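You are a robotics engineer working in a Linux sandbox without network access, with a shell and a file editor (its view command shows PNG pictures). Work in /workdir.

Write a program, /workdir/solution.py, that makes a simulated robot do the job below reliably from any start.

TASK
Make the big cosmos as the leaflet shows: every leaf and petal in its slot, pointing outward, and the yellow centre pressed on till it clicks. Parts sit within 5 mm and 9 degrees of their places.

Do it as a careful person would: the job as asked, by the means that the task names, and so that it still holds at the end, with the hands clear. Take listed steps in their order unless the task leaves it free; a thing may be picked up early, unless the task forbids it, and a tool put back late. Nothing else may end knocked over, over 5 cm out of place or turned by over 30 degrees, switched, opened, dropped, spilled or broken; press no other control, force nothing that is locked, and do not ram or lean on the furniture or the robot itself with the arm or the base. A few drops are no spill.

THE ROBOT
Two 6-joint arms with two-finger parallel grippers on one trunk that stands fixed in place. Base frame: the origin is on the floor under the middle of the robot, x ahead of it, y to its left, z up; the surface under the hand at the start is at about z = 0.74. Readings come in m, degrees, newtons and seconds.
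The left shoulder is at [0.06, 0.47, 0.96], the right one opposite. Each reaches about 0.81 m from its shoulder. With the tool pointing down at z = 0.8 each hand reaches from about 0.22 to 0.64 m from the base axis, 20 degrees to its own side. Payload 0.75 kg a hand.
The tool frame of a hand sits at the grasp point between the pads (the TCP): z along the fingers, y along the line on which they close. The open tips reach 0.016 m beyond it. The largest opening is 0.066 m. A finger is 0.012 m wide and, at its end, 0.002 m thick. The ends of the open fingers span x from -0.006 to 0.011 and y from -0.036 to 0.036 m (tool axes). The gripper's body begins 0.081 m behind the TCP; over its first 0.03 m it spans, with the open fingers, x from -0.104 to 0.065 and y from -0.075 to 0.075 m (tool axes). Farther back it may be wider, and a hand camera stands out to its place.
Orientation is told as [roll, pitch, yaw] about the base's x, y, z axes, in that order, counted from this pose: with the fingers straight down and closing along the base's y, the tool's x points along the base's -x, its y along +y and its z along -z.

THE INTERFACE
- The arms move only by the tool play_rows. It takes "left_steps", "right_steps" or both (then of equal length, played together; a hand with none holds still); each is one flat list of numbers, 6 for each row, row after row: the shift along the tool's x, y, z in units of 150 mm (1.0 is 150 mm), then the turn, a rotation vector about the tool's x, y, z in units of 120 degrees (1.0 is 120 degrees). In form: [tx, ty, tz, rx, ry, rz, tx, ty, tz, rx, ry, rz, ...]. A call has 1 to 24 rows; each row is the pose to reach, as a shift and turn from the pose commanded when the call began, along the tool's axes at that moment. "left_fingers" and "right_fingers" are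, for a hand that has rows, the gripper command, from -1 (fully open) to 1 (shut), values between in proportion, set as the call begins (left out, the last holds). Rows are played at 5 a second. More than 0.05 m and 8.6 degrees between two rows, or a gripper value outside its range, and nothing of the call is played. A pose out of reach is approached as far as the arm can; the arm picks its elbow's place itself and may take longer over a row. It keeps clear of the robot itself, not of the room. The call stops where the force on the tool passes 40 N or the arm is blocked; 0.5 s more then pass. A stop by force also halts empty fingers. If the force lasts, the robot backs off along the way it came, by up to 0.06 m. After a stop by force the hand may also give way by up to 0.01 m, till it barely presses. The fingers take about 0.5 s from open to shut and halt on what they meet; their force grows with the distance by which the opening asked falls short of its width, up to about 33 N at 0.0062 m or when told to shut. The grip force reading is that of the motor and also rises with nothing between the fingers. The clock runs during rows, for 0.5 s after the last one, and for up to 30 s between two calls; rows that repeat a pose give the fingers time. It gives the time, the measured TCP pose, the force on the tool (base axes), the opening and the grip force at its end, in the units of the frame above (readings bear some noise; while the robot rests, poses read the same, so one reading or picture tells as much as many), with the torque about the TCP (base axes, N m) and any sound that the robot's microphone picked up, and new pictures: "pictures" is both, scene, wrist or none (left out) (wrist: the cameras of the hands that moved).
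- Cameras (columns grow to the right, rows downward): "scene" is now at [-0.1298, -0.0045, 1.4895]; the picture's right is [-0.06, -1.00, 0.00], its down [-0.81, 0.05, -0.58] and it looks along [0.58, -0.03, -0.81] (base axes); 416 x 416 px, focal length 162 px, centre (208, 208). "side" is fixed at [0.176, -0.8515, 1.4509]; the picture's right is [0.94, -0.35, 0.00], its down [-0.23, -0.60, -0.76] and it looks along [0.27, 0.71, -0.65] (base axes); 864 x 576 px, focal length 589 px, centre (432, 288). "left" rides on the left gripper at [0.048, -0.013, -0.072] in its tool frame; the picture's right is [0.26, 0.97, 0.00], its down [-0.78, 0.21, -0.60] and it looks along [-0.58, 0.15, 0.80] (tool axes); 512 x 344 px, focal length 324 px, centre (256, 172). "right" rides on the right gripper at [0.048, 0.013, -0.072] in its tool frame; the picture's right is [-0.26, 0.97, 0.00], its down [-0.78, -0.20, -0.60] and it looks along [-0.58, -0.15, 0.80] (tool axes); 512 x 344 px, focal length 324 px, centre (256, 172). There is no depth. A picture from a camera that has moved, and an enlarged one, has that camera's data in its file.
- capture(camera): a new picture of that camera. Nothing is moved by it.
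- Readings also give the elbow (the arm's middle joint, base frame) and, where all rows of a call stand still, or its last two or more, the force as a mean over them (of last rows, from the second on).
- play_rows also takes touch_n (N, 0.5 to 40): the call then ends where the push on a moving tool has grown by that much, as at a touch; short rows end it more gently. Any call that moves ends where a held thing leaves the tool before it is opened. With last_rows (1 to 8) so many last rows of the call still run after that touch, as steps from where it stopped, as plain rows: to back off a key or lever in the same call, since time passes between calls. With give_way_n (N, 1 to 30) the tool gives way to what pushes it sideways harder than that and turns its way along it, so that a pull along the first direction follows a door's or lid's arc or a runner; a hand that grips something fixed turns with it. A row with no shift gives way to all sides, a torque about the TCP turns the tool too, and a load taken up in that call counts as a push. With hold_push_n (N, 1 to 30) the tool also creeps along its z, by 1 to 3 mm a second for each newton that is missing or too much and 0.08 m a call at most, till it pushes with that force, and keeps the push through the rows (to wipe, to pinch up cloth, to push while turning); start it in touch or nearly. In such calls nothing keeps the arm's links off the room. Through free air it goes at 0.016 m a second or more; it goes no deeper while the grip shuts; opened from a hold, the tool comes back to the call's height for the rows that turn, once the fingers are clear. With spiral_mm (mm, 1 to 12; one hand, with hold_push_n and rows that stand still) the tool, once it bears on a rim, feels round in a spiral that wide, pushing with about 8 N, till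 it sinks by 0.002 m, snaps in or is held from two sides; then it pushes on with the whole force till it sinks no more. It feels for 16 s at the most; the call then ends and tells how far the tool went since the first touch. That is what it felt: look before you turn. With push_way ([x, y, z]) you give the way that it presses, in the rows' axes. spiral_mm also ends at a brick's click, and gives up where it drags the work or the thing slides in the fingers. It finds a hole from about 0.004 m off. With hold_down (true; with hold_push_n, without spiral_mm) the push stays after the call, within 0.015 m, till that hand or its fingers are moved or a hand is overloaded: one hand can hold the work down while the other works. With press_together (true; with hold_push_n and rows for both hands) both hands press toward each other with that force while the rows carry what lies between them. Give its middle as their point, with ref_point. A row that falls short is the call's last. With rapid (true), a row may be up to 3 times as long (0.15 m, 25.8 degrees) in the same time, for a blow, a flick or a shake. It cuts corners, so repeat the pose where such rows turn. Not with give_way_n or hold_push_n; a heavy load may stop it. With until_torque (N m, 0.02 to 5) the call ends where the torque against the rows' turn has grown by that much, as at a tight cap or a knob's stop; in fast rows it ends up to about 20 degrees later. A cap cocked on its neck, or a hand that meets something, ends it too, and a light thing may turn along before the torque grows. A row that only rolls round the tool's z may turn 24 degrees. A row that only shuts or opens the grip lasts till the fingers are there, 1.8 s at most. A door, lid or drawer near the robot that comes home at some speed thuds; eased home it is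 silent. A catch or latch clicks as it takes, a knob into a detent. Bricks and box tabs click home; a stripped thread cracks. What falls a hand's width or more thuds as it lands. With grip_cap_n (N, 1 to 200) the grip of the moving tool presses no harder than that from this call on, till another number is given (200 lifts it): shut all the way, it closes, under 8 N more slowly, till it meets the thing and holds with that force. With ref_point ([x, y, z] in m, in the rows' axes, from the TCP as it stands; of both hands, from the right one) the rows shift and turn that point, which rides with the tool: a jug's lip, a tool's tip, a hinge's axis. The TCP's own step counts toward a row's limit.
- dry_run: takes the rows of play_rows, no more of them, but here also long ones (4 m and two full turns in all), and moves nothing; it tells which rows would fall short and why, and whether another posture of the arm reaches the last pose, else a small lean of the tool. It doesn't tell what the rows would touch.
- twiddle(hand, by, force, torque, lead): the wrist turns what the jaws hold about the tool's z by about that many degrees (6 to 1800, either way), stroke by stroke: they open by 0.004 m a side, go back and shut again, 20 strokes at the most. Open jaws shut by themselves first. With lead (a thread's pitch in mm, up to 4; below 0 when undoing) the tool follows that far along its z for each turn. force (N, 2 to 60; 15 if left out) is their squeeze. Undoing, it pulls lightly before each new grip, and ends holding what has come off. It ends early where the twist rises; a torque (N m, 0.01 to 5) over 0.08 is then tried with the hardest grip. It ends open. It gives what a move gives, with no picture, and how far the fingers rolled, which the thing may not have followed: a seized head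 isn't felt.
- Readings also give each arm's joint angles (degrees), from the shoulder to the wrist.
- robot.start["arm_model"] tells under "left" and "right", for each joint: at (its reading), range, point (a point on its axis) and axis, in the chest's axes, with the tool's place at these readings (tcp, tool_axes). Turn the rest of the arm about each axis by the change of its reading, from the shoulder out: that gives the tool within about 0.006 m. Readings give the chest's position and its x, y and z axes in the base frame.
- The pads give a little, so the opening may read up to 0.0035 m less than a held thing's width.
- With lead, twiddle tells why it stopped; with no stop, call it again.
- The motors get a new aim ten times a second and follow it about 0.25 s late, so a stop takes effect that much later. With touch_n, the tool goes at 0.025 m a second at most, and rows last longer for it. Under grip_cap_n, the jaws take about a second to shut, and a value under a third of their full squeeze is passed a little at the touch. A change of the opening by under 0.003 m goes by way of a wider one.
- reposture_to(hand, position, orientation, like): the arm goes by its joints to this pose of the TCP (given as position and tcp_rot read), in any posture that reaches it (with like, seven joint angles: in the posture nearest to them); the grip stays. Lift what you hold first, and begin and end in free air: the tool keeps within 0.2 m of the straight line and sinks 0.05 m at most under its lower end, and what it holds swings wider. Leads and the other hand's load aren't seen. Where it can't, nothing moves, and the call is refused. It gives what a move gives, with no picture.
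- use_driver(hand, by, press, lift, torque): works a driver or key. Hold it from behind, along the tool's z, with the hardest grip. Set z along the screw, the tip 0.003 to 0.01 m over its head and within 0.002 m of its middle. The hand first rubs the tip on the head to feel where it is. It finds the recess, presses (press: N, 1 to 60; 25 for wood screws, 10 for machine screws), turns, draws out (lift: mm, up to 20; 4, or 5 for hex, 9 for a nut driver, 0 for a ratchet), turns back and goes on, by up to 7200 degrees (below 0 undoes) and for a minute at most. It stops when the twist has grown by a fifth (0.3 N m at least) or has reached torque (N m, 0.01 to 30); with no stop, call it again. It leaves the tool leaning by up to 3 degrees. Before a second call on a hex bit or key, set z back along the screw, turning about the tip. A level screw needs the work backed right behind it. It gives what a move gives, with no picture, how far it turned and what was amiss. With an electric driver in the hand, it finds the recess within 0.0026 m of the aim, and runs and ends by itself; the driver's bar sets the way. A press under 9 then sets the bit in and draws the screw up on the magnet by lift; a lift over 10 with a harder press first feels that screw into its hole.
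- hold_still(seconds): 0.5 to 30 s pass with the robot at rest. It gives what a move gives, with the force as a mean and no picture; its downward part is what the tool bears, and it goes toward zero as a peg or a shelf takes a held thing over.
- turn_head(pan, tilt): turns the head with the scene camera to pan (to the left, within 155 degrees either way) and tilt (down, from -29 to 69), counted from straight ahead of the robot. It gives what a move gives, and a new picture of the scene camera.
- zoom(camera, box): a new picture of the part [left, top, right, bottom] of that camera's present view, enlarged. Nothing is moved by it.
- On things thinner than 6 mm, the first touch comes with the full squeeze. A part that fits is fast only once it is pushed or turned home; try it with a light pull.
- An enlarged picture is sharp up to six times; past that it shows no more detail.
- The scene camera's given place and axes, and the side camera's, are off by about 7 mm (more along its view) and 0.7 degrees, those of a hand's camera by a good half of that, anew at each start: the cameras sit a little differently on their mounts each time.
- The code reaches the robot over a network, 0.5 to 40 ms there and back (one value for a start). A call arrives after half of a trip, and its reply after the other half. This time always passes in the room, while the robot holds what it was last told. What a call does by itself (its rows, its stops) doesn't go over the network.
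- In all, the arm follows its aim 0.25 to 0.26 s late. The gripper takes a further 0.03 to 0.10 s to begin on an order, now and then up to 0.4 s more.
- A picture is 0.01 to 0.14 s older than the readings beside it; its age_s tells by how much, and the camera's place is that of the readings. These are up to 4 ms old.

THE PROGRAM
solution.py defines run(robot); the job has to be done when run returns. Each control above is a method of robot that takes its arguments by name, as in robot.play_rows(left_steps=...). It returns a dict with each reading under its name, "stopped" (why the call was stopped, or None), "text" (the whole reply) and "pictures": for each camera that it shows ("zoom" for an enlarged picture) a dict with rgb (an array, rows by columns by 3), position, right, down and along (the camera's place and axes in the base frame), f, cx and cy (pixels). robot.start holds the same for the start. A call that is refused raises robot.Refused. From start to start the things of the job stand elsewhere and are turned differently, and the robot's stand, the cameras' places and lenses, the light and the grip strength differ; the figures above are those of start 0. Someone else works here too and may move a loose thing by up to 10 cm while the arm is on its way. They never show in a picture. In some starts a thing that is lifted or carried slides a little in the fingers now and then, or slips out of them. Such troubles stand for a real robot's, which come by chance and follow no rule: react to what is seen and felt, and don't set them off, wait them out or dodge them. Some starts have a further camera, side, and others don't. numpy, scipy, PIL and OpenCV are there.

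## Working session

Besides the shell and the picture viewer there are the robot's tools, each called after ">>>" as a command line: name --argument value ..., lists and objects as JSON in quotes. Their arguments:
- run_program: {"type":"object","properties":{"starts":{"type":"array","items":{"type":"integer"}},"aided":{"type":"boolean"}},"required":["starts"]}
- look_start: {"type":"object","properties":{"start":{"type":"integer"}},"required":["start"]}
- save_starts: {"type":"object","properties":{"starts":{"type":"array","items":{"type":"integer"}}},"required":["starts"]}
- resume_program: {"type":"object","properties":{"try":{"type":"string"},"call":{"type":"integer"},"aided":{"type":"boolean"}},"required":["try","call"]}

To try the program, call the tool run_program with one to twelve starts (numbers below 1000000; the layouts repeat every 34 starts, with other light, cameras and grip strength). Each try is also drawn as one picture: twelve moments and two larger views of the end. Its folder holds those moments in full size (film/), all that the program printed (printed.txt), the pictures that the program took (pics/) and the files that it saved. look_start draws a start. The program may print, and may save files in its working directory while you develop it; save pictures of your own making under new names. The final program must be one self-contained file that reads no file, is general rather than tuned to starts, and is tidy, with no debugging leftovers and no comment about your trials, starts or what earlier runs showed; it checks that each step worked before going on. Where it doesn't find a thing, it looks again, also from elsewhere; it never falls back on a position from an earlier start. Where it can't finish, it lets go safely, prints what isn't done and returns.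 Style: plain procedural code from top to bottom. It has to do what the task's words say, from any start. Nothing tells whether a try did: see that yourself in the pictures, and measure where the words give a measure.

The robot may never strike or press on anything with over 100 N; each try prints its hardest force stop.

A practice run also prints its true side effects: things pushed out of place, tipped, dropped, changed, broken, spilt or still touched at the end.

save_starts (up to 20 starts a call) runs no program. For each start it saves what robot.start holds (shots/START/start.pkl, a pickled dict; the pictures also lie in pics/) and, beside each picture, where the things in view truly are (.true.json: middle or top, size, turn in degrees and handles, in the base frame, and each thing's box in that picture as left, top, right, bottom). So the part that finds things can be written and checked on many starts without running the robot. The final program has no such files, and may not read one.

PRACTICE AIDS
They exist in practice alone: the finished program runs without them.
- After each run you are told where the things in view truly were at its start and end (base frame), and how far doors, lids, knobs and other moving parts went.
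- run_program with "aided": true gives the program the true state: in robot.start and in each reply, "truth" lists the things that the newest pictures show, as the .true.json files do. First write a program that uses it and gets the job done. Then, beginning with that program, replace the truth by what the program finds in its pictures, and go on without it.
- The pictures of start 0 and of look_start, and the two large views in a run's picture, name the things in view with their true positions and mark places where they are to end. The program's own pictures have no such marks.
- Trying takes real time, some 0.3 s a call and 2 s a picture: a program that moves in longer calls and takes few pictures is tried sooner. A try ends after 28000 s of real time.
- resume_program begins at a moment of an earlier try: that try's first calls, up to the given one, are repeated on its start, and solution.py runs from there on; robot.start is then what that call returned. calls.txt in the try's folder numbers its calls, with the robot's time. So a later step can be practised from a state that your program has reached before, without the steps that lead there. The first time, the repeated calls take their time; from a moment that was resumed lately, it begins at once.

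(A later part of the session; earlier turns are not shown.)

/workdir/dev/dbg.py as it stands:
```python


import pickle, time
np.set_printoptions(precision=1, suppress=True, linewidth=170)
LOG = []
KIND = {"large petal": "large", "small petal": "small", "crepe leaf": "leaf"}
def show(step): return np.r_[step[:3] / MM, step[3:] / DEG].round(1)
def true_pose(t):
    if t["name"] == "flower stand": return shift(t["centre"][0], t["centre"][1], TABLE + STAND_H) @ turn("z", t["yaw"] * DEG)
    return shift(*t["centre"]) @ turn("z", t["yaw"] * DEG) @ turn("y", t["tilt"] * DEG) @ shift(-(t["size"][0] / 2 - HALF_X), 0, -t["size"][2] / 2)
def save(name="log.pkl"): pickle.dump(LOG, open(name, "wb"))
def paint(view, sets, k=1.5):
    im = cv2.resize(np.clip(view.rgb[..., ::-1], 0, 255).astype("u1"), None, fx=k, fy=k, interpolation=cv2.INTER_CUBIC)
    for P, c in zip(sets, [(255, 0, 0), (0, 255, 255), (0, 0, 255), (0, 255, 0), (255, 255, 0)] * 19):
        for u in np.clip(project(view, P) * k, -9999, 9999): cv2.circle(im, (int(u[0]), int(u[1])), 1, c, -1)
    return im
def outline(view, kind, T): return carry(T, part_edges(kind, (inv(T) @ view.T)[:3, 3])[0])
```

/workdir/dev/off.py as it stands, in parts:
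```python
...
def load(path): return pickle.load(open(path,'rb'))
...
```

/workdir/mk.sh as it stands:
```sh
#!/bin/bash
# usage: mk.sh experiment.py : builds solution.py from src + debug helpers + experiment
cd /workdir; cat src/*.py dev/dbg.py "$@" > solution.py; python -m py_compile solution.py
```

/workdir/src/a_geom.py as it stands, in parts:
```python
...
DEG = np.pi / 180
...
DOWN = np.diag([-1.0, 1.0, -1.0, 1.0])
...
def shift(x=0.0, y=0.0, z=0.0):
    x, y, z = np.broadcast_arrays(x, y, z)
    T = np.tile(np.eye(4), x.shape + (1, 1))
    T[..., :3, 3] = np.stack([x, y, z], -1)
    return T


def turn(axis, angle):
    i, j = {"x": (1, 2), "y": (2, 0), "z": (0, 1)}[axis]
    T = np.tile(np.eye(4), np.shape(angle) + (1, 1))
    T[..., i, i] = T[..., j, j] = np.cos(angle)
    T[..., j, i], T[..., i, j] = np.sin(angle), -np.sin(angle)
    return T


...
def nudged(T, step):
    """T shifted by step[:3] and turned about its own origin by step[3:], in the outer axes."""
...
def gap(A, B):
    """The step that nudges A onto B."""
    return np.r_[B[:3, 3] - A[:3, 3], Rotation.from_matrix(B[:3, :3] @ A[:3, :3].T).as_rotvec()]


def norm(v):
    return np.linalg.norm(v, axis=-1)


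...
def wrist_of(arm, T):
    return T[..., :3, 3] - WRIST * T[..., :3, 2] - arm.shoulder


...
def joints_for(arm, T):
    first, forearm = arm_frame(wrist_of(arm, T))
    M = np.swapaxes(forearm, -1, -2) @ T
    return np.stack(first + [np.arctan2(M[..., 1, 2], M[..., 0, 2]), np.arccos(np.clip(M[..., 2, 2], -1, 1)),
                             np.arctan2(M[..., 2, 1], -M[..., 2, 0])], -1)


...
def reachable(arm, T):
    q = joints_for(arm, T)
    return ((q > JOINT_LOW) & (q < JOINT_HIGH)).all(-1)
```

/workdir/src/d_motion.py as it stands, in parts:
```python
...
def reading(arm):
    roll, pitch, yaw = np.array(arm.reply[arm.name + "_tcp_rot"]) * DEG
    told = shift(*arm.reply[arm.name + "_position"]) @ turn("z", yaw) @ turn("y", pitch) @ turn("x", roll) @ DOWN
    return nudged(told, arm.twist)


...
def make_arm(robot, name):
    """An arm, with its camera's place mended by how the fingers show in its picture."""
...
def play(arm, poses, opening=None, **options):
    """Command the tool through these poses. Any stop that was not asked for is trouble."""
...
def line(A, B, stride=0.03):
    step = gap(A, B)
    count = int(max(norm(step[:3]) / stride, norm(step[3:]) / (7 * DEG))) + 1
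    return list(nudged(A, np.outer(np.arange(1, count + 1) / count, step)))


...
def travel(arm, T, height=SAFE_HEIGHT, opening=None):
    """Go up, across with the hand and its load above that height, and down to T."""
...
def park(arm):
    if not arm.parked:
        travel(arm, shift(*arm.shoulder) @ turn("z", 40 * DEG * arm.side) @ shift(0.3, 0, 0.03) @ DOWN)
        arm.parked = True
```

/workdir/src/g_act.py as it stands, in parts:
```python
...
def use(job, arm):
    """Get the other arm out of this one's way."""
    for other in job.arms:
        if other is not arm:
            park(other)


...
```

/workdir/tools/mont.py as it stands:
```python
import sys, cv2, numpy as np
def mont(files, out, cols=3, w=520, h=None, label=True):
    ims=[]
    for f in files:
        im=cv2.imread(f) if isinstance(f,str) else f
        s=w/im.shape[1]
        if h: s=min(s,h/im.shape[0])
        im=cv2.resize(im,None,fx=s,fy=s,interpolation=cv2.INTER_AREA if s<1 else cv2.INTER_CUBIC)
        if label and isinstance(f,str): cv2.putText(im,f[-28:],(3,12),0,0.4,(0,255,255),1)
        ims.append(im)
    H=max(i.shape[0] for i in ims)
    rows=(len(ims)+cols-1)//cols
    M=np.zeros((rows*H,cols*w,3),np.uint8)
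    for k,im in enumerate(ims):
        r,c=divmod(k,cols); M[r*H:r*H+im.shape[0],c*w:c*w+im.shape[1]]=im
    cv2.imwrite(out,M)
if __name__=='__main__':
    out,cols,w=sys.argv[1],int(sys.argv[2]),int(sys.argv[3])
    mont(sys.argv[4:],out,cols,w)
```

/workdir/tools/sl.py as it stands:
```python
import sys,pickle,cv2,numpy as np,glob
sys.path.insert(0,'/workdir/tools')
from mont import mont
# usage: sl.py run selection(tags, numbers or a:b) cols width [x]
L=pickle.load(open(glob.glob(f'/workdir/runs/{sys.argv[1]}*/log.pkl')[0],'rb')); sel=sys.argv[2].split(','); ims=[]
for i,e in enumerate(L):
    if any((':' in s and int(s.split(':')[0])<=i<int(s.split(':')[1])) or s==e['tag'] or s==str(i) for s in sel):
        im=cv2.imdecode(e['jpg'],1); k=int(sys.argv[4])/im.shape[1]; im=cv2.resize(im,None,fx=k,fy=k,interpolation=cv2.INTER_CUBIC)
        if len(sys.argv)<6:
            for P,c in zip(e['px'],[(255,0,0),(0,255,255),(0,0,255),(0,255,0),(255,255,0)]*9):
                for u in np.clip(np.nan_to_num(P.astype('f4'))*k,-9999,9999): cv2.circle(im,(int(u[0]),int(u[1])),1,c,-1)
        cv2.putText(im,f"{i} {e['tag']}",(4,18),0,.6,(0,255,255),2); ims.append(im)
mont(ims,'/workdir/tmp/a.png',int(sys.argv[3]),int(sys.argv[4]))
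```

>>> run_program --starts '[0]'

```text
start 0: the program ran to its end; ended at 710 s after 419 calls; force stops 0; side effects: cosmos leaf0 on the floor; picture: runs/014_start0/film.png
truly, at the start (base frame, m): flower stand middle [0.524, 0.013, 0.816], turned -68.0 degrees; large petal middle [0.315, 0.1, 0.742], turned 3.0 degrees; large petal middle [0.337, 0.349, 0.749], turned -4.0 degrees; large petal middle [0.355, 0.258, 0.767], turned -4.0 degrees; large petal middle [0.35, 0.188, 0.767], turned -4.0 degrees; large petal middle [0.544, 0.373, 0.767], turned -11.0 degrees; large petal middle [0.531, 0.305, 0.767], turned -11.0 degrees; large petal middle [0.519, 0.236, 0.767], turned -11.0 degrees; large petal middle [0.506, 0.167, 0.767], turned -11.0 degrees; small petal middle [0.364, -0.033, 0.742], turned -122.0 degrees; small petal middle [0.606, -0.144, 0.742], turned -1.0 degrees; small petal middle [0.317, -0.189, 0.752], turned -5.0 degrees; small petal middle [0.34, -0.291, 0.772], turned 0.0 degrees; small petal middle [0.445, -0.173, 0.742], turned 81.0 degrees; crepe leaf middle [0.453, -0.274, 0.77], turned -1.0 degrees; crepe leaf middle [0.375, -0.478, 0.742], turned -61.0 degrees
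truly, at the end (base frame, m): flower stand middle [0.324, -0.024, 0.816], turned -15.0 degrees; large petal middle [0.315, 0.1, 0.742], turned 3.0 degrees; large petal middle [0.337, 0.349, 0.749], turned -4.0 degrees; large petal middle [0.355, 0.258, 0.767], turned -4.0 degrees; large petal middle [0.35, 0.188, 0.767], turned -4.0 degrees; large petal middle [0.544, 0.373, 0.767], turned -11.0 degrees; large petal middle [0.531, 0.305, 0.767], turned -11.0 degrees; large petal middle [0.519, 0.236, 0.767], turned -11.0 degrees; large petal middle [0.506, 0.167, 0.767], turned -11.0 degrees; small petal middle [0.389, -0.387, 0.752], turned 17.0 degrees; small petal middle [0.606, -0.144, 0.742], turned -1.0 degrees; small petal middle [0.317, -0.189, 0.752], turned -5.0 degrees; small petal middle [0.34, -0.292, 0.773], turned 0.0 degrees; small petal middle [0.445, -0.173, 0.742], turned 81.0 degrees; crepe leaf middle [0.18, -0.141, 0.027], turned 64.0 degrees; crepe leaf middle [0.392, -0.226, 0.765], turned -90.0 degrees
the leaf part does not sit well
the leaf part was lost from sight
the leaf part was lost from sight
the fingers missed the leaf part
the leaf part is not where it was seen
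the leaf part is not where it was seen
the leaf part is not where it was seen
the leaf part is not where it was seen
the leaf part is not where it was seen
```

```bash
cd /workdir; cat runs/014_start0/dev.txt; ls runs/014_start0
```

```text
[25s/8] SURVEY #0 stand [522.   6.] -68 le1.01 le0.93 la0.97 la0.95 la0.95 la0.95 la0.93 la0.92 la0.91 la0.88 sm1.01 sm1.00 sm0.97 sm0.95 sm0.89 ce0.87
[28s/8] TAKE right small [379. -10.] tilt48 grip -34f[-1.5  0.  20. ] askew0 cost1.11 w0.498 see #1 [0.91, 0.38] [ 7.  4. -1. -2. -0.  2.] fol #2 0.95 [ 0.  4. -4.  0. -2.  1.] fol #3 0.88 [-1.  1. -0.  0.  1.  0.] at [ 0.1 -0.1  0.5] shut11.1 held #4 0.97 -34f[-0.2 -0.3 19.6] d [-1.1 -0.4 -0.8] 
[54s/44] SET DOWN [ 350. -400.  742.] 30
[69s/59] SLIDE to [325. -31.] -15 stand #5 0.92 tr2.15 [ 4.1 10.3  1.3  2.1] stand #6 0.93 tr2.06 [-0.  -1.2 -0.3 -0.3] at [-1.9  1.1 -2.8] shut15.5 
[116s/98] SURVEY #7 stand [322. -32.] -15 le1.01 le0.94 la0.99 la0.96 la0.96 la0.95 la0.94 la0.92 la0.91 la0.91 sm0.99 sm0.98 sm0.96 sm0.96 sm0.89 ce0.87
[118s/98] TAKE right leaf [ 412. -284.] tilt3 grip 5f[33.  0. 37.] askew0 cost-0.01 w0.456 see #8 [0.83] [ 6. -3.  2. -1.  0.  2.] fol #9 0.71 [-2.  3. -2.  1. -0.  0.] fol #10 0.78 [-1.  1. -0.  0.  0.  0.] at [ 0.1 -0.1 -0.4] shut39.0 held #11 0.57 5f[35.2  0.  37.3] d [-2.4 -0.3  0.1] 
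[144s/135] INSERT leaf 1 w0.451 held #12 0.61  d [ 0.3 -0.1  0.1] stand #13 0.95 tr2.04 [-3.7  9.4  0.7  2.7] held #14 0.57  d [ 0.1  0.  -0. ] stand #15 0.77  [0.5 2.  0.5 0.5] held #16 0.5  d [0.6 0.3 0.9] stand #17 0.95  [-3.1 -2.2  0.1  0.6] 
    push [-2.5 -4.8  1.1] held #18 0.56  d [ 0.4 -0.3  0.2] 
    push [ 0.3 -1.7  2.5] held #19 0.61  d [ 0.3 -0.  -0.3] 
    push [-0.2 -3.3 12.7] held #20 0.59  d [-0.  0.  0.] 
    push [ -5.9  -1.6 -14.9] held #21 0.49  d [-0.1 -0.4  0.9] stand #22 0.8  [-0.9 -0.6  0.6  0.1] SEAT #23 0.32 [ 999.8  999.8 1000.1   58.7   61.1   57.9]
  !! the leaf part does not sit well [0.83] {'stand': 0.8, 'part': 0.32, 'track': 2.04} #24
[219s/182] SURVEY #25 stand [322. -32.] -15 le0.95 la0.99 la0.98 la0.96 la0.95 la0.95 la0.93 la0.90 la0.88 sm1.01 sm0.96 sm0.96 sm0.88 sm0.87 ce0.87
[221s/182] TAKE right leaf [ 350. -448.] tilt34 grip 5f[33.  0. 37.] askew0 cost0.09 w0.405 see #26 [0.98] [-6. -3.  4. -1.  2.  4.] fol #27 0.71 [-4.  1. -6.  0.  1.  0.] fol #28 0.56 [1. 1. 0. 1. 1. 0.] at [-0.3 -0.6 -0. ] shut39.1 held #29 0.47 5f[33.3 -0.1 36.8] d [-0.5 -0.5  0.1] 
[258s/221] INSERT leaf 0 w0.521 held #30 0.59  d [ 0.9 -0.3  0.2] stand #31 0.93 tr2.18 [  2.3 -10.3  -0.9  -1.5] held #32 0.59  d [ 0.2 -0.3  0.1] stand #33 0.68  [-2.  -2.3  1.6 -0. ] held #34 0.55  d [ 0.2 -0.  -0. ] stand #35 0.39  [ 2.2 -0.6  2.4 -0.3] 
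    push [0.2 2.8 4.6] held #36 0.56  d [-0.1  0.1  0. ] 
    push [-0.4  3.6 12.7] held #37 0.56  d [ 0. -0.  0.] 
    push [ 5.4 -0.2 -4.2] held #38 0.48  d [-2.1 -0.4 -1.6] 
    push [-1.2  1.5 -2.1] held #39 0.58  d [-1.2  0.7 -0.6] 
    push [ 1.3  3.5 11.6] held #40 0.55  d [-1.7  0.4 -0.6] 
    push [ 0.  -0.4  1.2] held #41 0.51  d [-0.5 -0.  -0.2] 
[310s/257] SET DOWN [ 375. -200.  741.] -60
[323s/266] TAKE right leaf [ 375. -200.] tilt22 grip 5f[33.  0. 37.] askew0 cost0.12 w0.412 see #42 [0.87] [  2.   5.   0. -12.   1.  -1.] fol #43 0.25 [-0. -2. -4.  4. -4. -3.] fol #44 0.47 [ 2. -2.  0.  2.  3. -2.] at [0.5 0.4 1.1] shut38.2 held #45 0.51 0f[35.  -1.9 34.2] d [-4.7 -1.7 -4.2] 
[347s/290] INSERT leaf 0 w0.505 held #46 0.53  d [ 1.  -0.2  0.1] stand #47 0.94 tr2.39 [ 0.1  2.6 -2.4  0.3] held #48 0.45  d [ 0.4  0.1 -2.2] stand #49 0.76  [-2.9 -2.1  1.4  0. ] held #50 0.48  d [ 0.4 -0.4 -0.2] stand #51 0.62  [ 4.2  0.7  2.2 -0. ] 
    push [0.4 2.1 1.3] held #52 0.49  d [ 0.2 -0.   0.4] 
    push [ 0.3  4.2 13.1] held #53 0.51  d [-1.4  0.3  0.6] 
    push [ 4.7  2.2 -3.1] held #54 0.58  d [-3.2 -0.3 -2.5] 
[381s/312] SET DOWN [ 375. -200.  741.] -60
[394s/321] TAKE right leaf [ 375. -200.] tilt22 grip 5f[33.  0. 37.] askew0 cost0.12 w0.412 see #55 [0.95] [-0.  7.  0. -7. -4. -1.] 
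  !! the leaf part was lost from sight [0.95] {'stand': 0.62, 'part': 0.23, 'track': 2.39} #56
[428s/346] SURVEY #57 stand [322. -32.] -15 le0.99 la0.99 la0.98 la0.95 la0.95 la0.94 la0.92 la0.91 la0.91 sm1.00 sm0.95 sm0.90 sm0.88 sm0.88 ce0.87
[430s/346] TAKE right leaf [ 377. -200.] tilt20 grip 12f[33.  0. 37.] askew0 cost0.33 w0.401 see #58 [0.97] [-0.  6.  3. -2.  1.  4.] 
  !! the leaf part was lost from sight [0.97] {'stand': 1.0, 'part': 0.22, 'track': 2.53} #59
[476s/390] SURVEY #60 stand [322. -32.] -15 le1.00 la0.98 la0.98 la0.96 la0.95 la0.95 la0.92 la0.91 la0.90 sm1.01 sm0.97 sm0.95 sm0.89 sm0.88 ce0.87
[478s/390] TAKE right leaf [ 377. -200.] tilt20 grip 20f[33.  0. 37.] askew12 cost0.82 w0.432 see #61 [0.88] [-2.  0. -4. -9.  5.  6.] fol #62 0.55 [-2. -3.  2.  8. -0. -2.] fol #63 0.68 [-0.  0.  0.  3. -1. -1.] at [-0.4 -0.2 -0. ] shut40.3 held #64 0.42 20f[31.3  0.3 34.7] d [ 0.7  0.8 -2.8] 
[508s/430] INSERT leaf 0 w0.529 held #65 0.44  d [ 0.9  0.5 -1.3] stand #66 0.91 tr1.51 [ 0.8  1.1 -5.5 -0.2] held #67 0.47  d [ 0.2  0.  -0.2] stand #68 0.34  [-2.2  1.9 -0.3 -0. ] held #69 0.48  d [ 0.1 -0.  -0.1] stand #70 0.92  [ 2.7 -2.6  0.3  0.3] 
    push [1.  2.8 3.4] held #71 0.42  d [-1.2 -0.2 -0.1] 
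    push [ 1.5  4.1 13.2] held #72 0.47  d [-3.7 -4.2  5.4] 
    push [3.6 2.9 0.7] held #73 0.45  d [ 0.1  0.1 -0.1] 
    push [-1.7  1.3  3.3] held #74 0.49  d [ 1.3  0.2 -0.6] 
    push [ 1.6  4.1 11.1] held #75 0.51  d [-0.9 -0.3  0.6] 
    push [ 0.3 -1.7  0.6] held #76 0.43  d [ 0.8  0.2 -0.6] 
[549s/463] SET DOWN [ 375. -200.  741.] -60
[560s/473] TAKE right leaf [ 375. -200.] tilt22 grip 20f[33.  0. 37.] askew0 cost0.75 w0.423 see #77 [0.94] [13.  5.  6. -1.  0. -5.] fol #78 0.32 [-5.  3. -3. -0. -1.  3.] fol #79 0.32 [ 1.  0.  0.  0. -3. -0.] at [-0.5  0.5  0.5] shut39.2 held #80 0.35 22f[38.5  1.5 44.9] d [-0.4 -0.8  9.7] 
[579s/495] INSERT leaf 0 w0.559 held #81 0.38  d [-12.7   5.6  -2.7] stand #82 0.86 tr1.48 [ 1.2  1.1 -0.3 -0.7] 
[584s/500] SET DOWN [ 375. -200.  741.] -60
[595s/510] TAKE right leaf [ 375. -200.] tilt22 grip 20f[33.  0. 37.] askew0 cost0.75 w0.423 see #83 [0.81] [ 21.  -7.   2.   9.  10. -15.] 
[603s/519] TAKE right leaf [ 385. -190.] tilt34 grip 5f[33.  0. 37.] askew0 cost1.03 w0.405 see #84 [0.81] [  28.  -73.  -13.  -15.   25. -177.] fol #85 0.38 [ 2. -2. -3. -6.  2.  1.] fol #86 0.31 [ 2. -0. -0. -1.  4.  2.] at [-0.1  1.   2.8] shut0.5 
  !! the fingers missed the leaf part [0.81] {'stand': 0.86, 'part': 0.31, 'track': 1.48} #87
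[640s/548] SURVEY #88 stand [322. -32.] -15 le0.69 la0.98 la0.98 la0.95 la0.95 la0.95 la0.93 la0.91 la0.90 sm1.00 sm0.99 sm0.97 sm0.95 sm0.88 ce0.87
[641s/548] TAKE right leaf [ 410. -262.] tilt26 grip 5f[33.  0. 37.] askew0 cost0.33 w0.494 
  !! the leaf part is not where it was seen [0.34] {'stand': 1.0, 'part': 0.11, 'track': 2.53} #89
[675s/572] SURVEY #90 stand [322. -32.] -15 le0.63 la1.00 la0.97 la0.95 la0.95 la0.95 la0.92 la0.91 la0.91 sm1.01 sm0.99 sm0.97 sm0.96 sm0.88 ce0.87
[677s/572] TAKE right leaf [ 362. -199.] tilt47 grip -34[-1.5  0.  20. ] askew0 cost2.31 w0.465 
  !! the leaf part is not where it was seen [] {'stand': 1.0, 'part': 0.27, 'track': 2.53} #91
[714s/600] SURVEY #92 stand [322. -32.] -15 le0.66 la0.99 la0.95 la0.95 la0.95 la0.92 la0.92 la0.90 la0.89 sm1.01 sm0.99 sm0.95 sm0.89 sm0.80 ce0.87
[716s/600] TAKE right leaf [ 371. -203.] tilt26 grip 20f[33.  0. 37.] askew0 cost1.29 w0.484 
  !! the leaf part is not where it was seen [0.39] {'stand': 1.0, 'part': 0.06, 'track': 2.52} #93
[765s/632] SURVEY #94 stand [322. -32.] -15 le0.63 la0.99 la0.98 la0.96 la0.95 la0.94 la0.93 la0.91 la0.90 sm1.01 sm0.99 sm0.95 sm0.82 sm0.80 ce0.87
[766s/632] TAKE right leaf [ 414. -284.] tilt55 grip -34[-1.5  0.  20. ] askew0 cost2.31 w0.474 
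  !! the leaf part is not where it was seen [0.34] {'stand': 1.0, 'part': 0.12, 'track': 2.53} #95
[815s/666] SURVEY #96 stand [322. -32.] -15 le0.66 la1.00 la0.97 la0.95 la0.95 la0.94 la0.91 la0.91 la0.89 sm1.01 sm0.99 sm0.97 sm0.96 sm0.88 ce0.87
[818s/666] TAKE right leaf [ 372. -203.] tilt20 grip 20f[33.  0. 37.] askew0 cost1.27 w0.456 
  !! the leaf part is not where it was seen [0.35] {'stand': 1.0, 'part': 0.3, 'track': 2.53} #97
[878s/709] SURVEY #98 stand [322. -32.] -15 le0.64 la1.00 la0.96 la0.95 la0.95 la0.94 la0.92 la0.91 la0.88 sm1.00 sm0.99 sm0.97 sm0.96 sm0.88 ce0.87
[878s/709] END calls.txt
dev.txt
film
film.png
log.pkl
pics
printed.txt
solution.py
```

View /workdir/runs/014_start0/film.png

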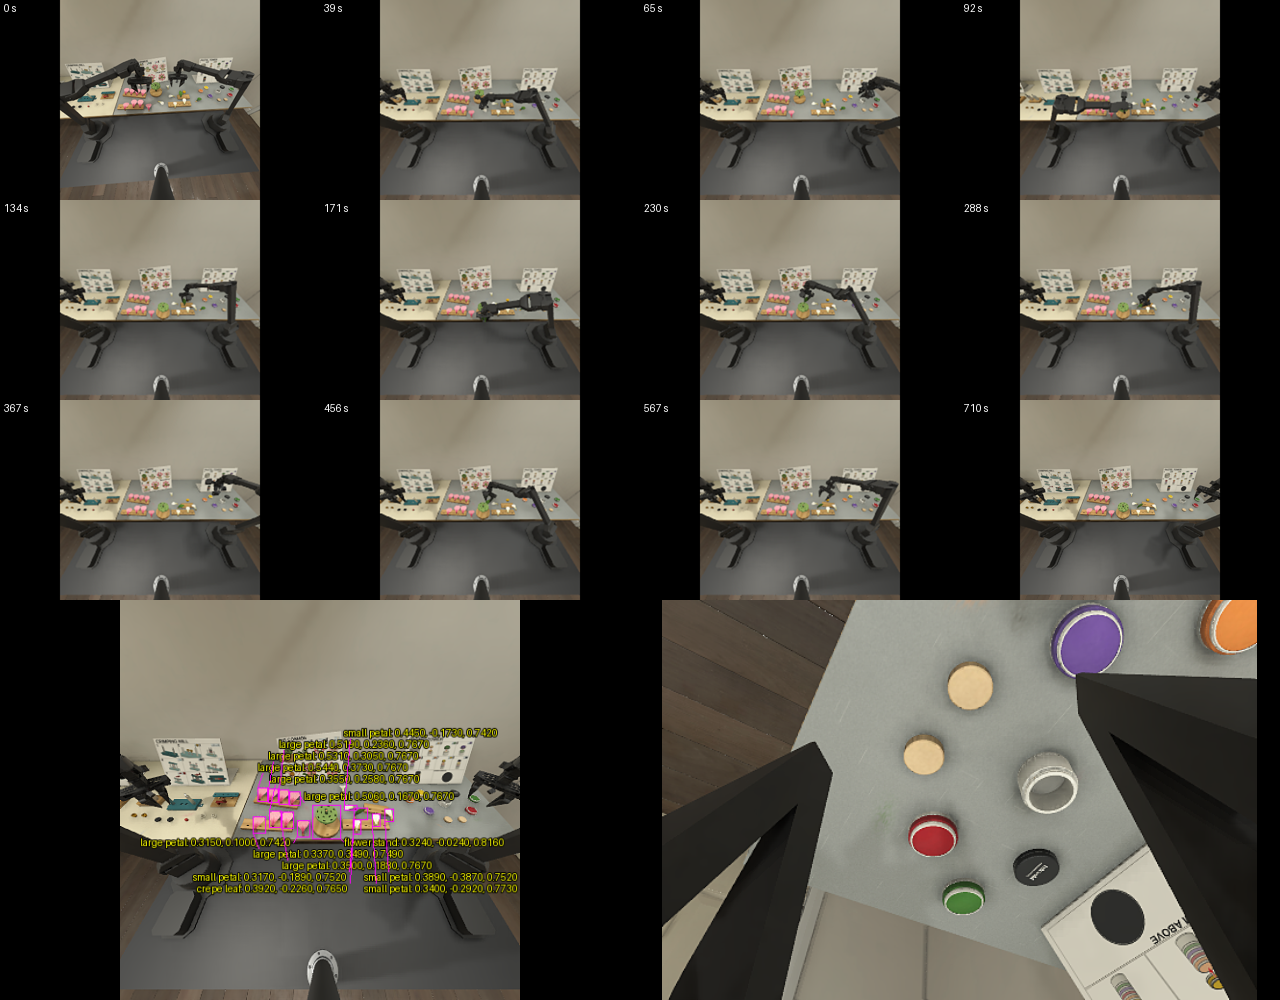

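```bash
cd /workdir; python tools/sl.py 014 10,11,13,15,17,18,19,20,21 3 640
```

```text
(no output)
```

View /workdir/tmp/a.png

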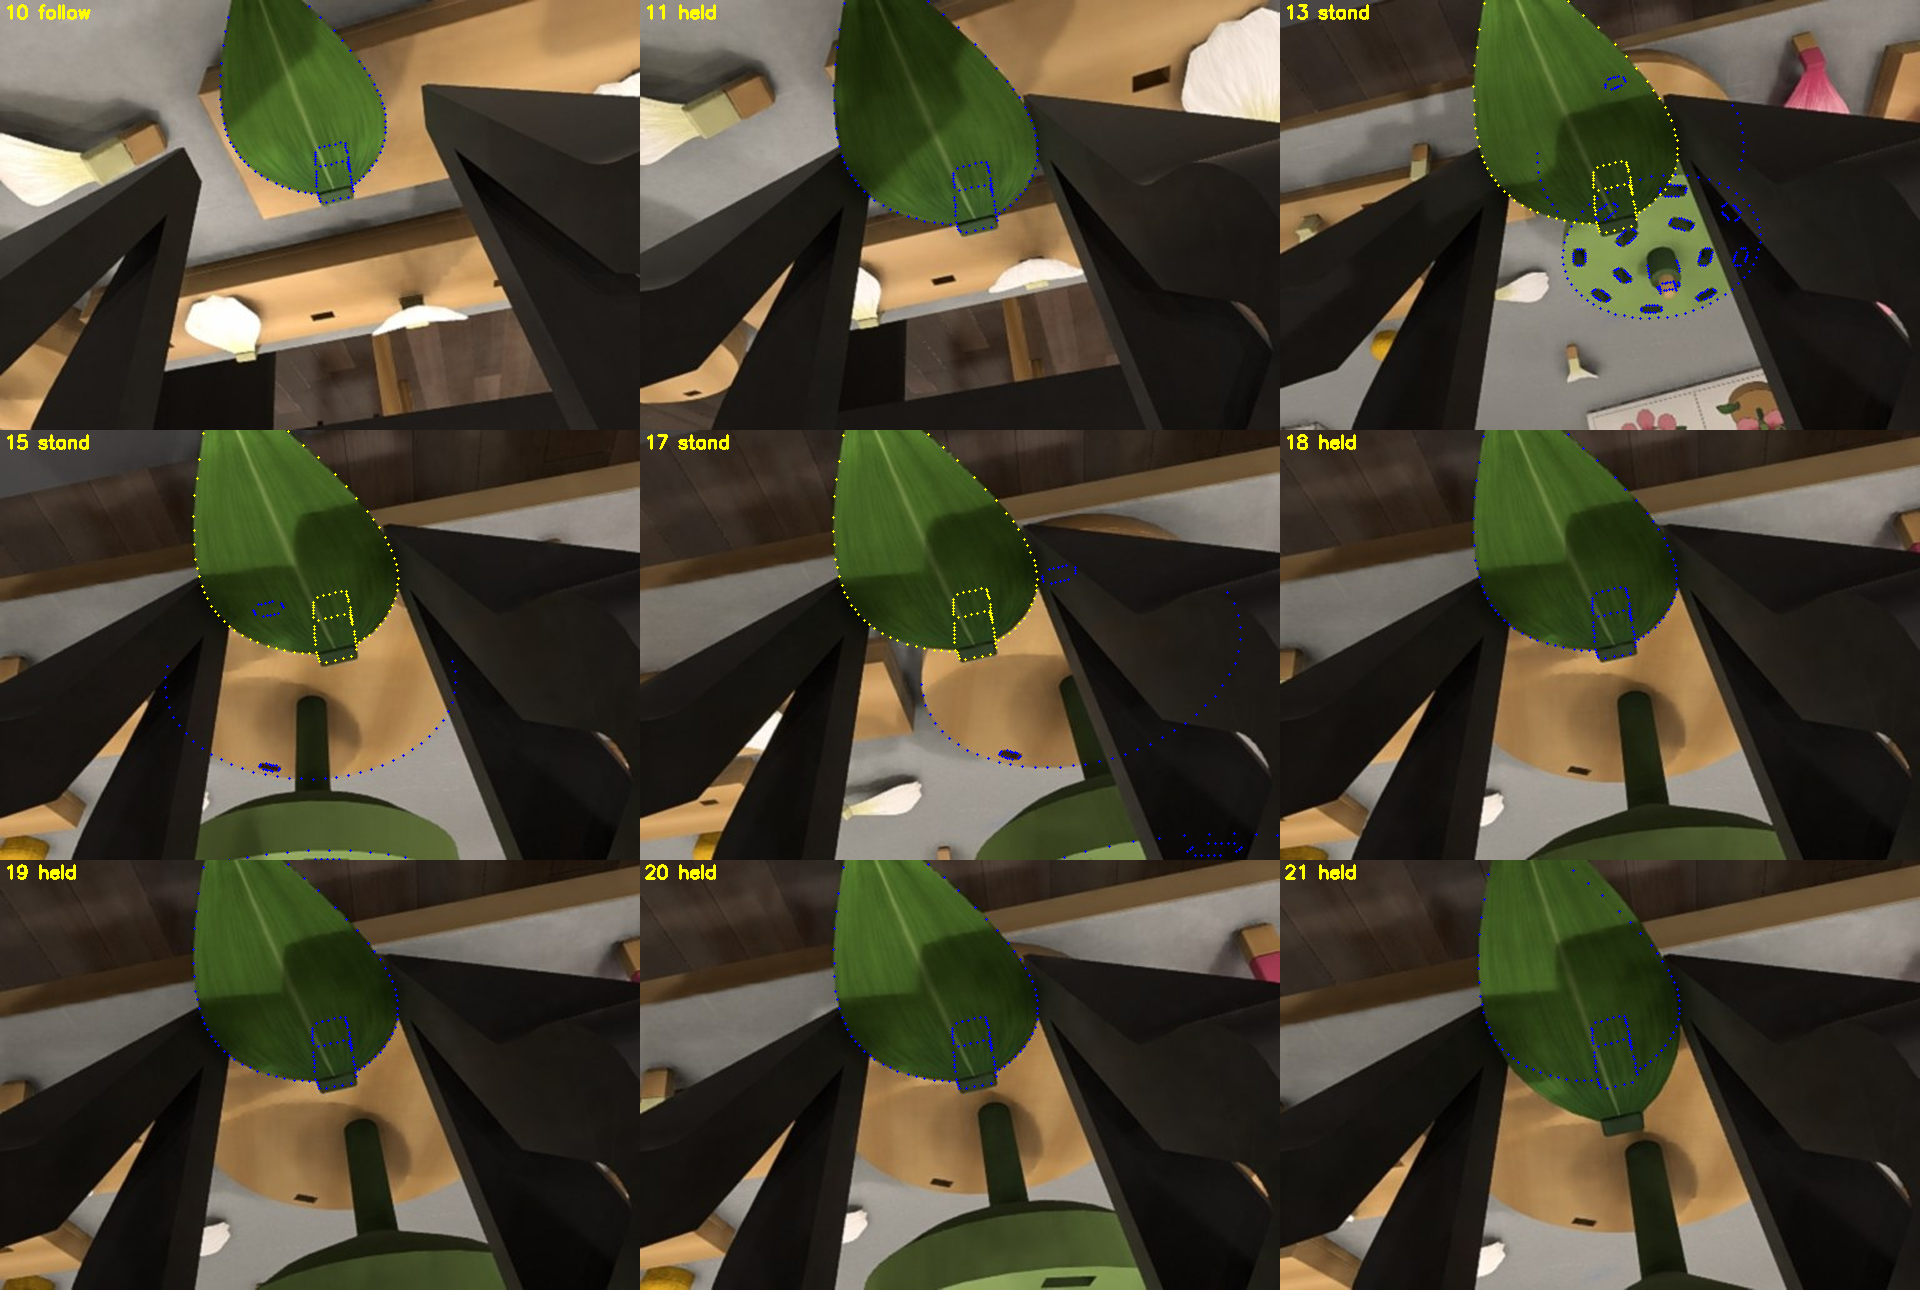

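```bash
cd /workdir; cat > dev/e10.py <<'EOF'

def run(robot):
    arms = [make_arm(robot, n) for n in ("left", "right")]
    for a in arms: park(a)
    rng = np.random.default_rng(1)
    for arm in arms:
        for k in range(5):
            while True:
                T = shift(rng.uniform(.3, .55), arm.side * rng.uniform(0, .35), rng.uniform(.96, 1.0)) @ turn("z", rng.uniform(-3, 3)) @ turn("y", rng.uniform(-.6, .2)) @ DOWN
                if reachable(arm, T) and norm(wrist_of(arm, T)) < .585: break
            travel(arm, T)
            base = arm.aim
            for j in range(16):
                A = nudged(arm.aim, np.r_[rng.normal(size=3) * rng.choice([.001, .003, .006]), rng.normal(size=3) * .5 * DEG])
                n = 1 if j % 2 else 3
                play(arm, list(nudged(arm.aim, np.outer(np.arange(1, n + 1) / n, gap(arm.aim, A)))))
                LOG.append(dict(arm=arm.name, k=k, n=n, aim=arm.aim, read=reading(arm), q=arm.reply[arm.name + "_joint angles"], F=arm.reply[arm.name + "_force"], qa=joints_for(arm, arm.aim), qr=joints_for(arm, reading(arm))))
                if j % 8 == 7:
                    play(arm, [arm.aim] * 3)
                    LOG.append(dict(arm=arm.name, k=k, n=0, aim=arm.aim, read=reading(arm), q=arm.reply[arm.name + "_joint angles"], F=arm.reply[arm.name + "_force"], qa=joints_for(arm, arm.aim), qr=joints_for(arm, reading(arm))))
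        park(arm)
    save()
EOF
./mk.sh dev/e10.py; head -5 runs/014_start0/calls.txt | cut -c1-300
```

```text
1 4.5 s play_rows
2 8.2 s play_rows
3 9.3 s turn_head
4 9.3 s zoom
5 9.3 s zoom
```

>>> run_program --starts '[0,1]'

```text
start 0: the program ran to its end; ended at 252 s after 201 calls; force stops 0; side effects: none; picture: runs/015_start0/film.png
truly, at the start (base frame, m): flower stand middle [0.524, 0.013, 0.816], turned -68.0 degrees; large petal middle [0.315, 0.1, 0.742], turned 3.0 degrees; large petal middle [0.337, 0.349, 0.749], turned -4.0 degrees; large petal middle [0.355, 0.258, 0.767], turned -4.0 degrees; large petal middle [0.35, 0.188, 0.767], turned -4.0 degrees; large petal middle [0.544, 0.373, 0.767], turned -11.0 degrees; large petal middle [0.531, 0.305, 0.767], turned -11.0 degrees; large petal middle [0.519, 0.236, 0.767], turned -11.0 degrees; large petal middle [0.506, 0.167, 0.767], turned -11.0 degrees; small petal middle [0.364, -0.033, 0.742], turned -122.0 degrees; small petal middle [0.606, -0.144, 0.742], turned -1.0 degrees; small petal middle [0.317, -0.189, 0.752], turned -5.0 degrees; small petal middle [0.34, -0.291, 0.772], turned 0.0 degrees; small petal middle [0.445, -0.173, 0.742], turned 81.0 degrees; crepe leaf middle [0.453, -0.274, 0.77], turned -1.0 degrees; crepe leaf middle [0.375, -0.478, 0.742], turned -61.0 degrees
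truly, at the end (base frame, m): flower stand middle [0.524, 0.013, 0.816], turned -68.0 degrees; large petal middle [0.315, 0.1, 0.742], turned 3.0 degrees; large petal middle [0.337, 0.349, 0.749], turned -4.0 degrees; large petal middle [0.355, 0.258, 0.767], turned -4.0 degrees; large petal middle [0.35, 0.188, 0.767], turned -4.0 degrees; large petal middle [0.544, 0.373, 0.767], turned -11.0 degrees; large petal middle [0.531, 0.305, 0.767], turned -11.0 degrees; large petal middle [0.519, 0.236, 0.767], turned -11.0 degrees; large petal middle [0.506, 0.167, 0.767], turned -11.0 degrees; small petal middle [0.364, -0.033, 0.742], turned -122.0 degrees; small petal middle [0.606, -0.144, 0.742], turned -1.0 degrees; small petal middle [0.317, -0.189, 0.752], turned -5.0 degrees; small petal middle [0.34, -0.291, 0.772], turned 0.0 degrees; small petal middle [0.445, -0.173, 0.742], turned 81.0 degrees; crepe leaf middle [0.453, -0.274, 0.77], turned -1.0 degrees; crepe leaf middle [0.375, -0.478, 0.742], turned -61.0 degrees

start 1: the program ran to its end; ended at 252 s after 201 calls; force stops 0; side effects: none; picture: runs/015_start1/film.png
truly, at the start (base frame, m): flower stand middle [0.445, 0.056, 0.816], turned 81.0 degrees; large petal middle [0.34, 0.436, 0.767], turned -1.0 degrees; large petal middle [0.338, 0.366, 0.767], turned -1.0 degrees; large petal middle [0.337, 0.296, 0.767], turned -1.0 degrees; large petal middle [0.335, 0.226, 0.767], turned -1.0 degrees; large petal middle [0.565, 0.51, 0.742], turned 93.0 degrees; large petal middle [0.525, 0.399, 0.742], turned -149.0 degrees; large petal middle [0.478, 0.294, 0.767], turned -1.0 degrees; large petal middle [0.483, 0.2, 0.752], turned -175.0 degrees; small petal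 middle [0.311, 0.135, 0.742], turned -13.0 degrees; small petal middle [0.34, -0.115, 0.752], turned 155.0 degrees; small petal middle [0.316, 0.046, 0.742], turned -56.0 degrees; small petal middle [0.608, -0.173, 0.742], turned 88.0 degrees; small petal middle [0.34, -0.373, 0.742], turned 51.0 degrees; crepe leaf middle [0.58, 0.01, 0.742], turned -94.0 degrees; crepe leaf middle [0.507, -0.411, 0.742], turned -123.0 degrees
truly, at the end (base frame, m): flower stand middle [0.445, 0.056, 0.816], turned 81.0 degrees; large petal middle [0.34, 0.436, 0.767], turned -1.0 degrees; large petal middle [0.338, 0.366, 0.767], turned -1.0 degrees; large petal middle [0.337, 0.296, 0.767], turned -1.0 degrees; large petal middle [0.335, 0.226, 0.767], turned -1.0 degrees; large petal middle [0.565, 0.51, 0.742], turned 93.0 degrees; large petal middle [0.525, 0.399, 0.742], turned -149.0 degrees; large petal middle [0.478, 0.294, 0.767], turned -1.0 degrees; large petal middle [0.483, 0.2, 0.752], turned -175.0 degrees; small petal middle [0.311, 0.135, 0.742], turned -13.0 degrees; small petal middle [0.34, -0.115, 0.752], turned 155.0 degrees; small petal middle [0.316, 0.046, 0.742], turned -56.0 degrees; small petal middle [0.608, -0.173, 0.742], turned 88.0 degrees; small petal middle [0.34, -0.373, 0.742], turned 51.0 degrees; crepe leaf middle [0.58, 0.01, 0.742], turned -94.0 degrees; crepe leaf middle [0.507, -0.411, 0.742], turned -123.0 degrees
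```

```bash
cd /workdir; cat > dev/fr.py <<'EOF'
import pickle,numpy as np,sys
import matplotlib; matplotlib.use('Agg'); import matplotlib.pyplot as plt
EOF
python dev/fr.py 2>&1 | tail -1; cat > dev/fr.py <<'EOF'
import pickle,numpy as np,sys,cv2
np.set_printoptions(precision=2,suppress=True,linewidth=170)
W=300; im=np.full((4*W,6*W,3),255,'u1'); r=0
for s in (0,1):
    L=pickle.load(open(f'runs/015_start{s}/log.pkl','rb'))
    for arm in ('left','right'):
        for k in range(5):
            E=[e for e in L if e['arm']==arm and e['k']==k]
            qa=np.degrees([e['qa'] for e in E]); qr=np.degrees([e['qr'] for e in E]); n=np.array([e['n'] for e in E])
            lag=qa-qr; dq=np.diff(qr,axis=0); lag=lag[1:]
            print(s,arm[0],k,qr[0].round(),'mid',(lag.max(0)+lag.min(0))/2,'half',np.ptp(lag,axis=0)/2, 'creep',abs(dq[n[1:]==0]).max(0))
            c=[(255,0,0),(0,160,0),(0,0,255),(0,160,200),(200,0,200)][k]
            mid=(lag.max(0)+lag.min(0))/2
            for j in range(6):
                for x,y in zip(dq[:,j],lag[:,j]-mid[j]): cv2.circle(im,(int(j*W+W/2+np.clip(x,-2,2)*70),int(r*W+W/2-y*120)),2,c,-1)
                cv2.rectangle(im,(j*W,r*W),(j*W+W,r*W+W),0); cv2.line(im,(j*W,r*W+W//2),(j*W+W,r*W+W//2),(200,200,200))
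        r+=1
cv2.imwrite('tmp/a.png',im)
EOF
python dev/fr.py
```

```text
ModuleNotFoundError: No module named 'matplotlib'
0 l 0 [-41.  -3. 115.  34.  55. -74.] mid [-0.15 -0.26  0.31  0.77 -0.66 -0.97] half [0.33 0.67 0.46 0.41 0.37 0.5 ] creep [0.04 0.11 0.08 0.08 0.05 0.06]
0 l 1 [ -56.   19.   80.   12.   87. -113.] mid [ 0.02 -0.81  0.53  0.28 -0.8  -0.43] half [0.36 0.87 0.61 0.3  0.43 0.46] creep [0.03 0.08 0.09 0.01 0.06 0.02]
0 l 2 [-56.  32.  61.  -7.  81.  51.] mid [-0.1  -0.82  0.52  0.14 -0.98 -0.15] half [0.24 0.93 0.73 0.39 0.45 0.53] creep [0.05 0.07 0.1  0.08 0.11 0.07]
0 l 3 [-32.  21.  83.  26.  72. -83.] mid [ 0.13 -0.75  0.44  0.53 -0.74 -0.71] half [0.25 0.95 0.66 0.29 0.5  0.39] creep [0.01 0.13 0.23 0.01 0.24 0.12]
0 l 4 [-23.  29.  64.   8.  87.  91.] mid [ 0.03 -1.09  0.83  0.28 -1.16 -0.26] half [0.26 1.04 0.96 0.38 0.69 0.5 ] creep [0.05 0.03 0.11 0.   0.08 0.05]
0 r 0 [ 36.   0. 104.  -3.  86. 164.] mid [-0.08 -0.47  0.73 -0.08 -1.07  0.29] half [0.33 0.76 0.64 0.27 0.37 0.38] creep [0.04 0.07 0.13 0.02 0.16 0.04]
0 r 1 [ 38.   6.  98.   3.  64. -11.] mid [-0.03 -0.58  0.8   0.   -1.17  0.02] half [0.33 0.67 0.69 0.42 0.38 0.65] creep [0.14 0.02 0.06 0.26 0.35 0.37]
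0 r 2 [ 56.  33.  55. -24.  93.  90.] mid [-0.06 -1.22  1.15 -0.05 -1.21  0.72] half [0.23 1.   0.75 0.32 0.49 0.37] creep [0.02 0.04 0.11 0.   0.06 0.05]
0 r 3 [ 17.  -1. 110.  12.  75.  76.] mid [ 0.01 -0.82  0.95  0.04 -1.4  -0.09] half [0.26 0.39 0.72 0.32 0.37 0.36] creep [0.02 0.05 0.02 0.01 0.02 0.03]
0 r 4 [  16.    1.  111.   19.   76. -113.] mid [-0.03 -0.31  0.57  0.12 -1.15 -0.3 ] half [0.39 0.6  0.59 0.36 0.36 0.38] creep [0.01 0.09 0.13 0.01 0.07 0.07]
1 l 0 [-41.  -3. 115.  34.  55. -74.] mid [-0.05 -0.42  0.78  0.65 -1.02 -1.23] half [0.31 0.82 0.66 0.36 0.4  0.62] creep [0.01 0.04 0.06 0.04 0.02 0.03]
1 l 1 [ -56.   20.   80.   12.   87. -113.] mid [-0.07 -0.91  0.92  0.11 -1.25 -0.62] half [0.26 0.97 0.7  0.34 0.4  0.32] creep [0.03 0.08 0.14 0.04 0.07 0.03]
1 l 2 [-57.  32.  61.  -6.  81.  50.] mid [ 0.04 -1.19  0.97 -0.23 -1.4  -0.01] half [0.28 0.86 0.66 0.41 0.3  0.57] creep [0.01 0.06 0.09 0.   0.03 0.01]
1 l 3 [-32.  21.  83.  26.  73. -83.] mid [ 0.02 -0.87  0.75  0.47 -1.01 -0.65] half [0.28 0.95 0.7  0.35 0.42 0.33] creep [0.   0.04 0.08 0.01 0.06 0.08]
1 l 4 [-23.  30.  64.   8.  87.  91.] mid [ 0.06 -1.19  1.58  0.04 -1.49 -0.34] half [0.27 0.95 1.14 0.27 0.78 0.36] creep [0.05 0.05 0.15 0.1  0.1  0.06]
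1 r 0 [ 36.   0. 104.  -3.  86. 164.] mid [ 0.18 -0.38  0.77 -0.08 -1.21  0.54] half [0.27 0.7  0.64 0.22 0.36 0.42] creep [0.09 0.02 0.08 0.1  0.   0.09]
1 r 1 [ 38.   6.  97.   3.  64. -11.] mid [ 0.19 -0.55  0.75 -0.22 -1.44  0.4 ] half [0.21 0.65 0.59 0.5  0.43 0.39] creep [0.04 0.05 0.08 0.1  0.03 0.02]
1 r 2 [ 56.  34.  55. -24.  93.  90.] mid [-0.01 -1.3   1.24 -0.11 -1.27  0.79] half [0.25 1.07 0.94 0.27 0.61 0.41] creep [0.03 0.04 0.07 0.   0.01 0.04]
1 r 3 [ 17.  -2. 110.  12.  75.  76.] mid [ 0.16 -0.7   0.89 -0.02 -1.44  0.34] half [0.31 0.35 0.53 0.4  0.27 0.43] creep [0.05 0.03 0.09 0.1  0.07 0.09]
1 r 4 [  15.    2.  110.   19.   76. -114.] mid [ 0.12 -0.3   0.61  0.1  -1.36 -0.11] half [0.29 0.72 0.59 0.3  0.47 0.34] creep [0.02 0.14 0.1  0.01 0.05 0.02]
```

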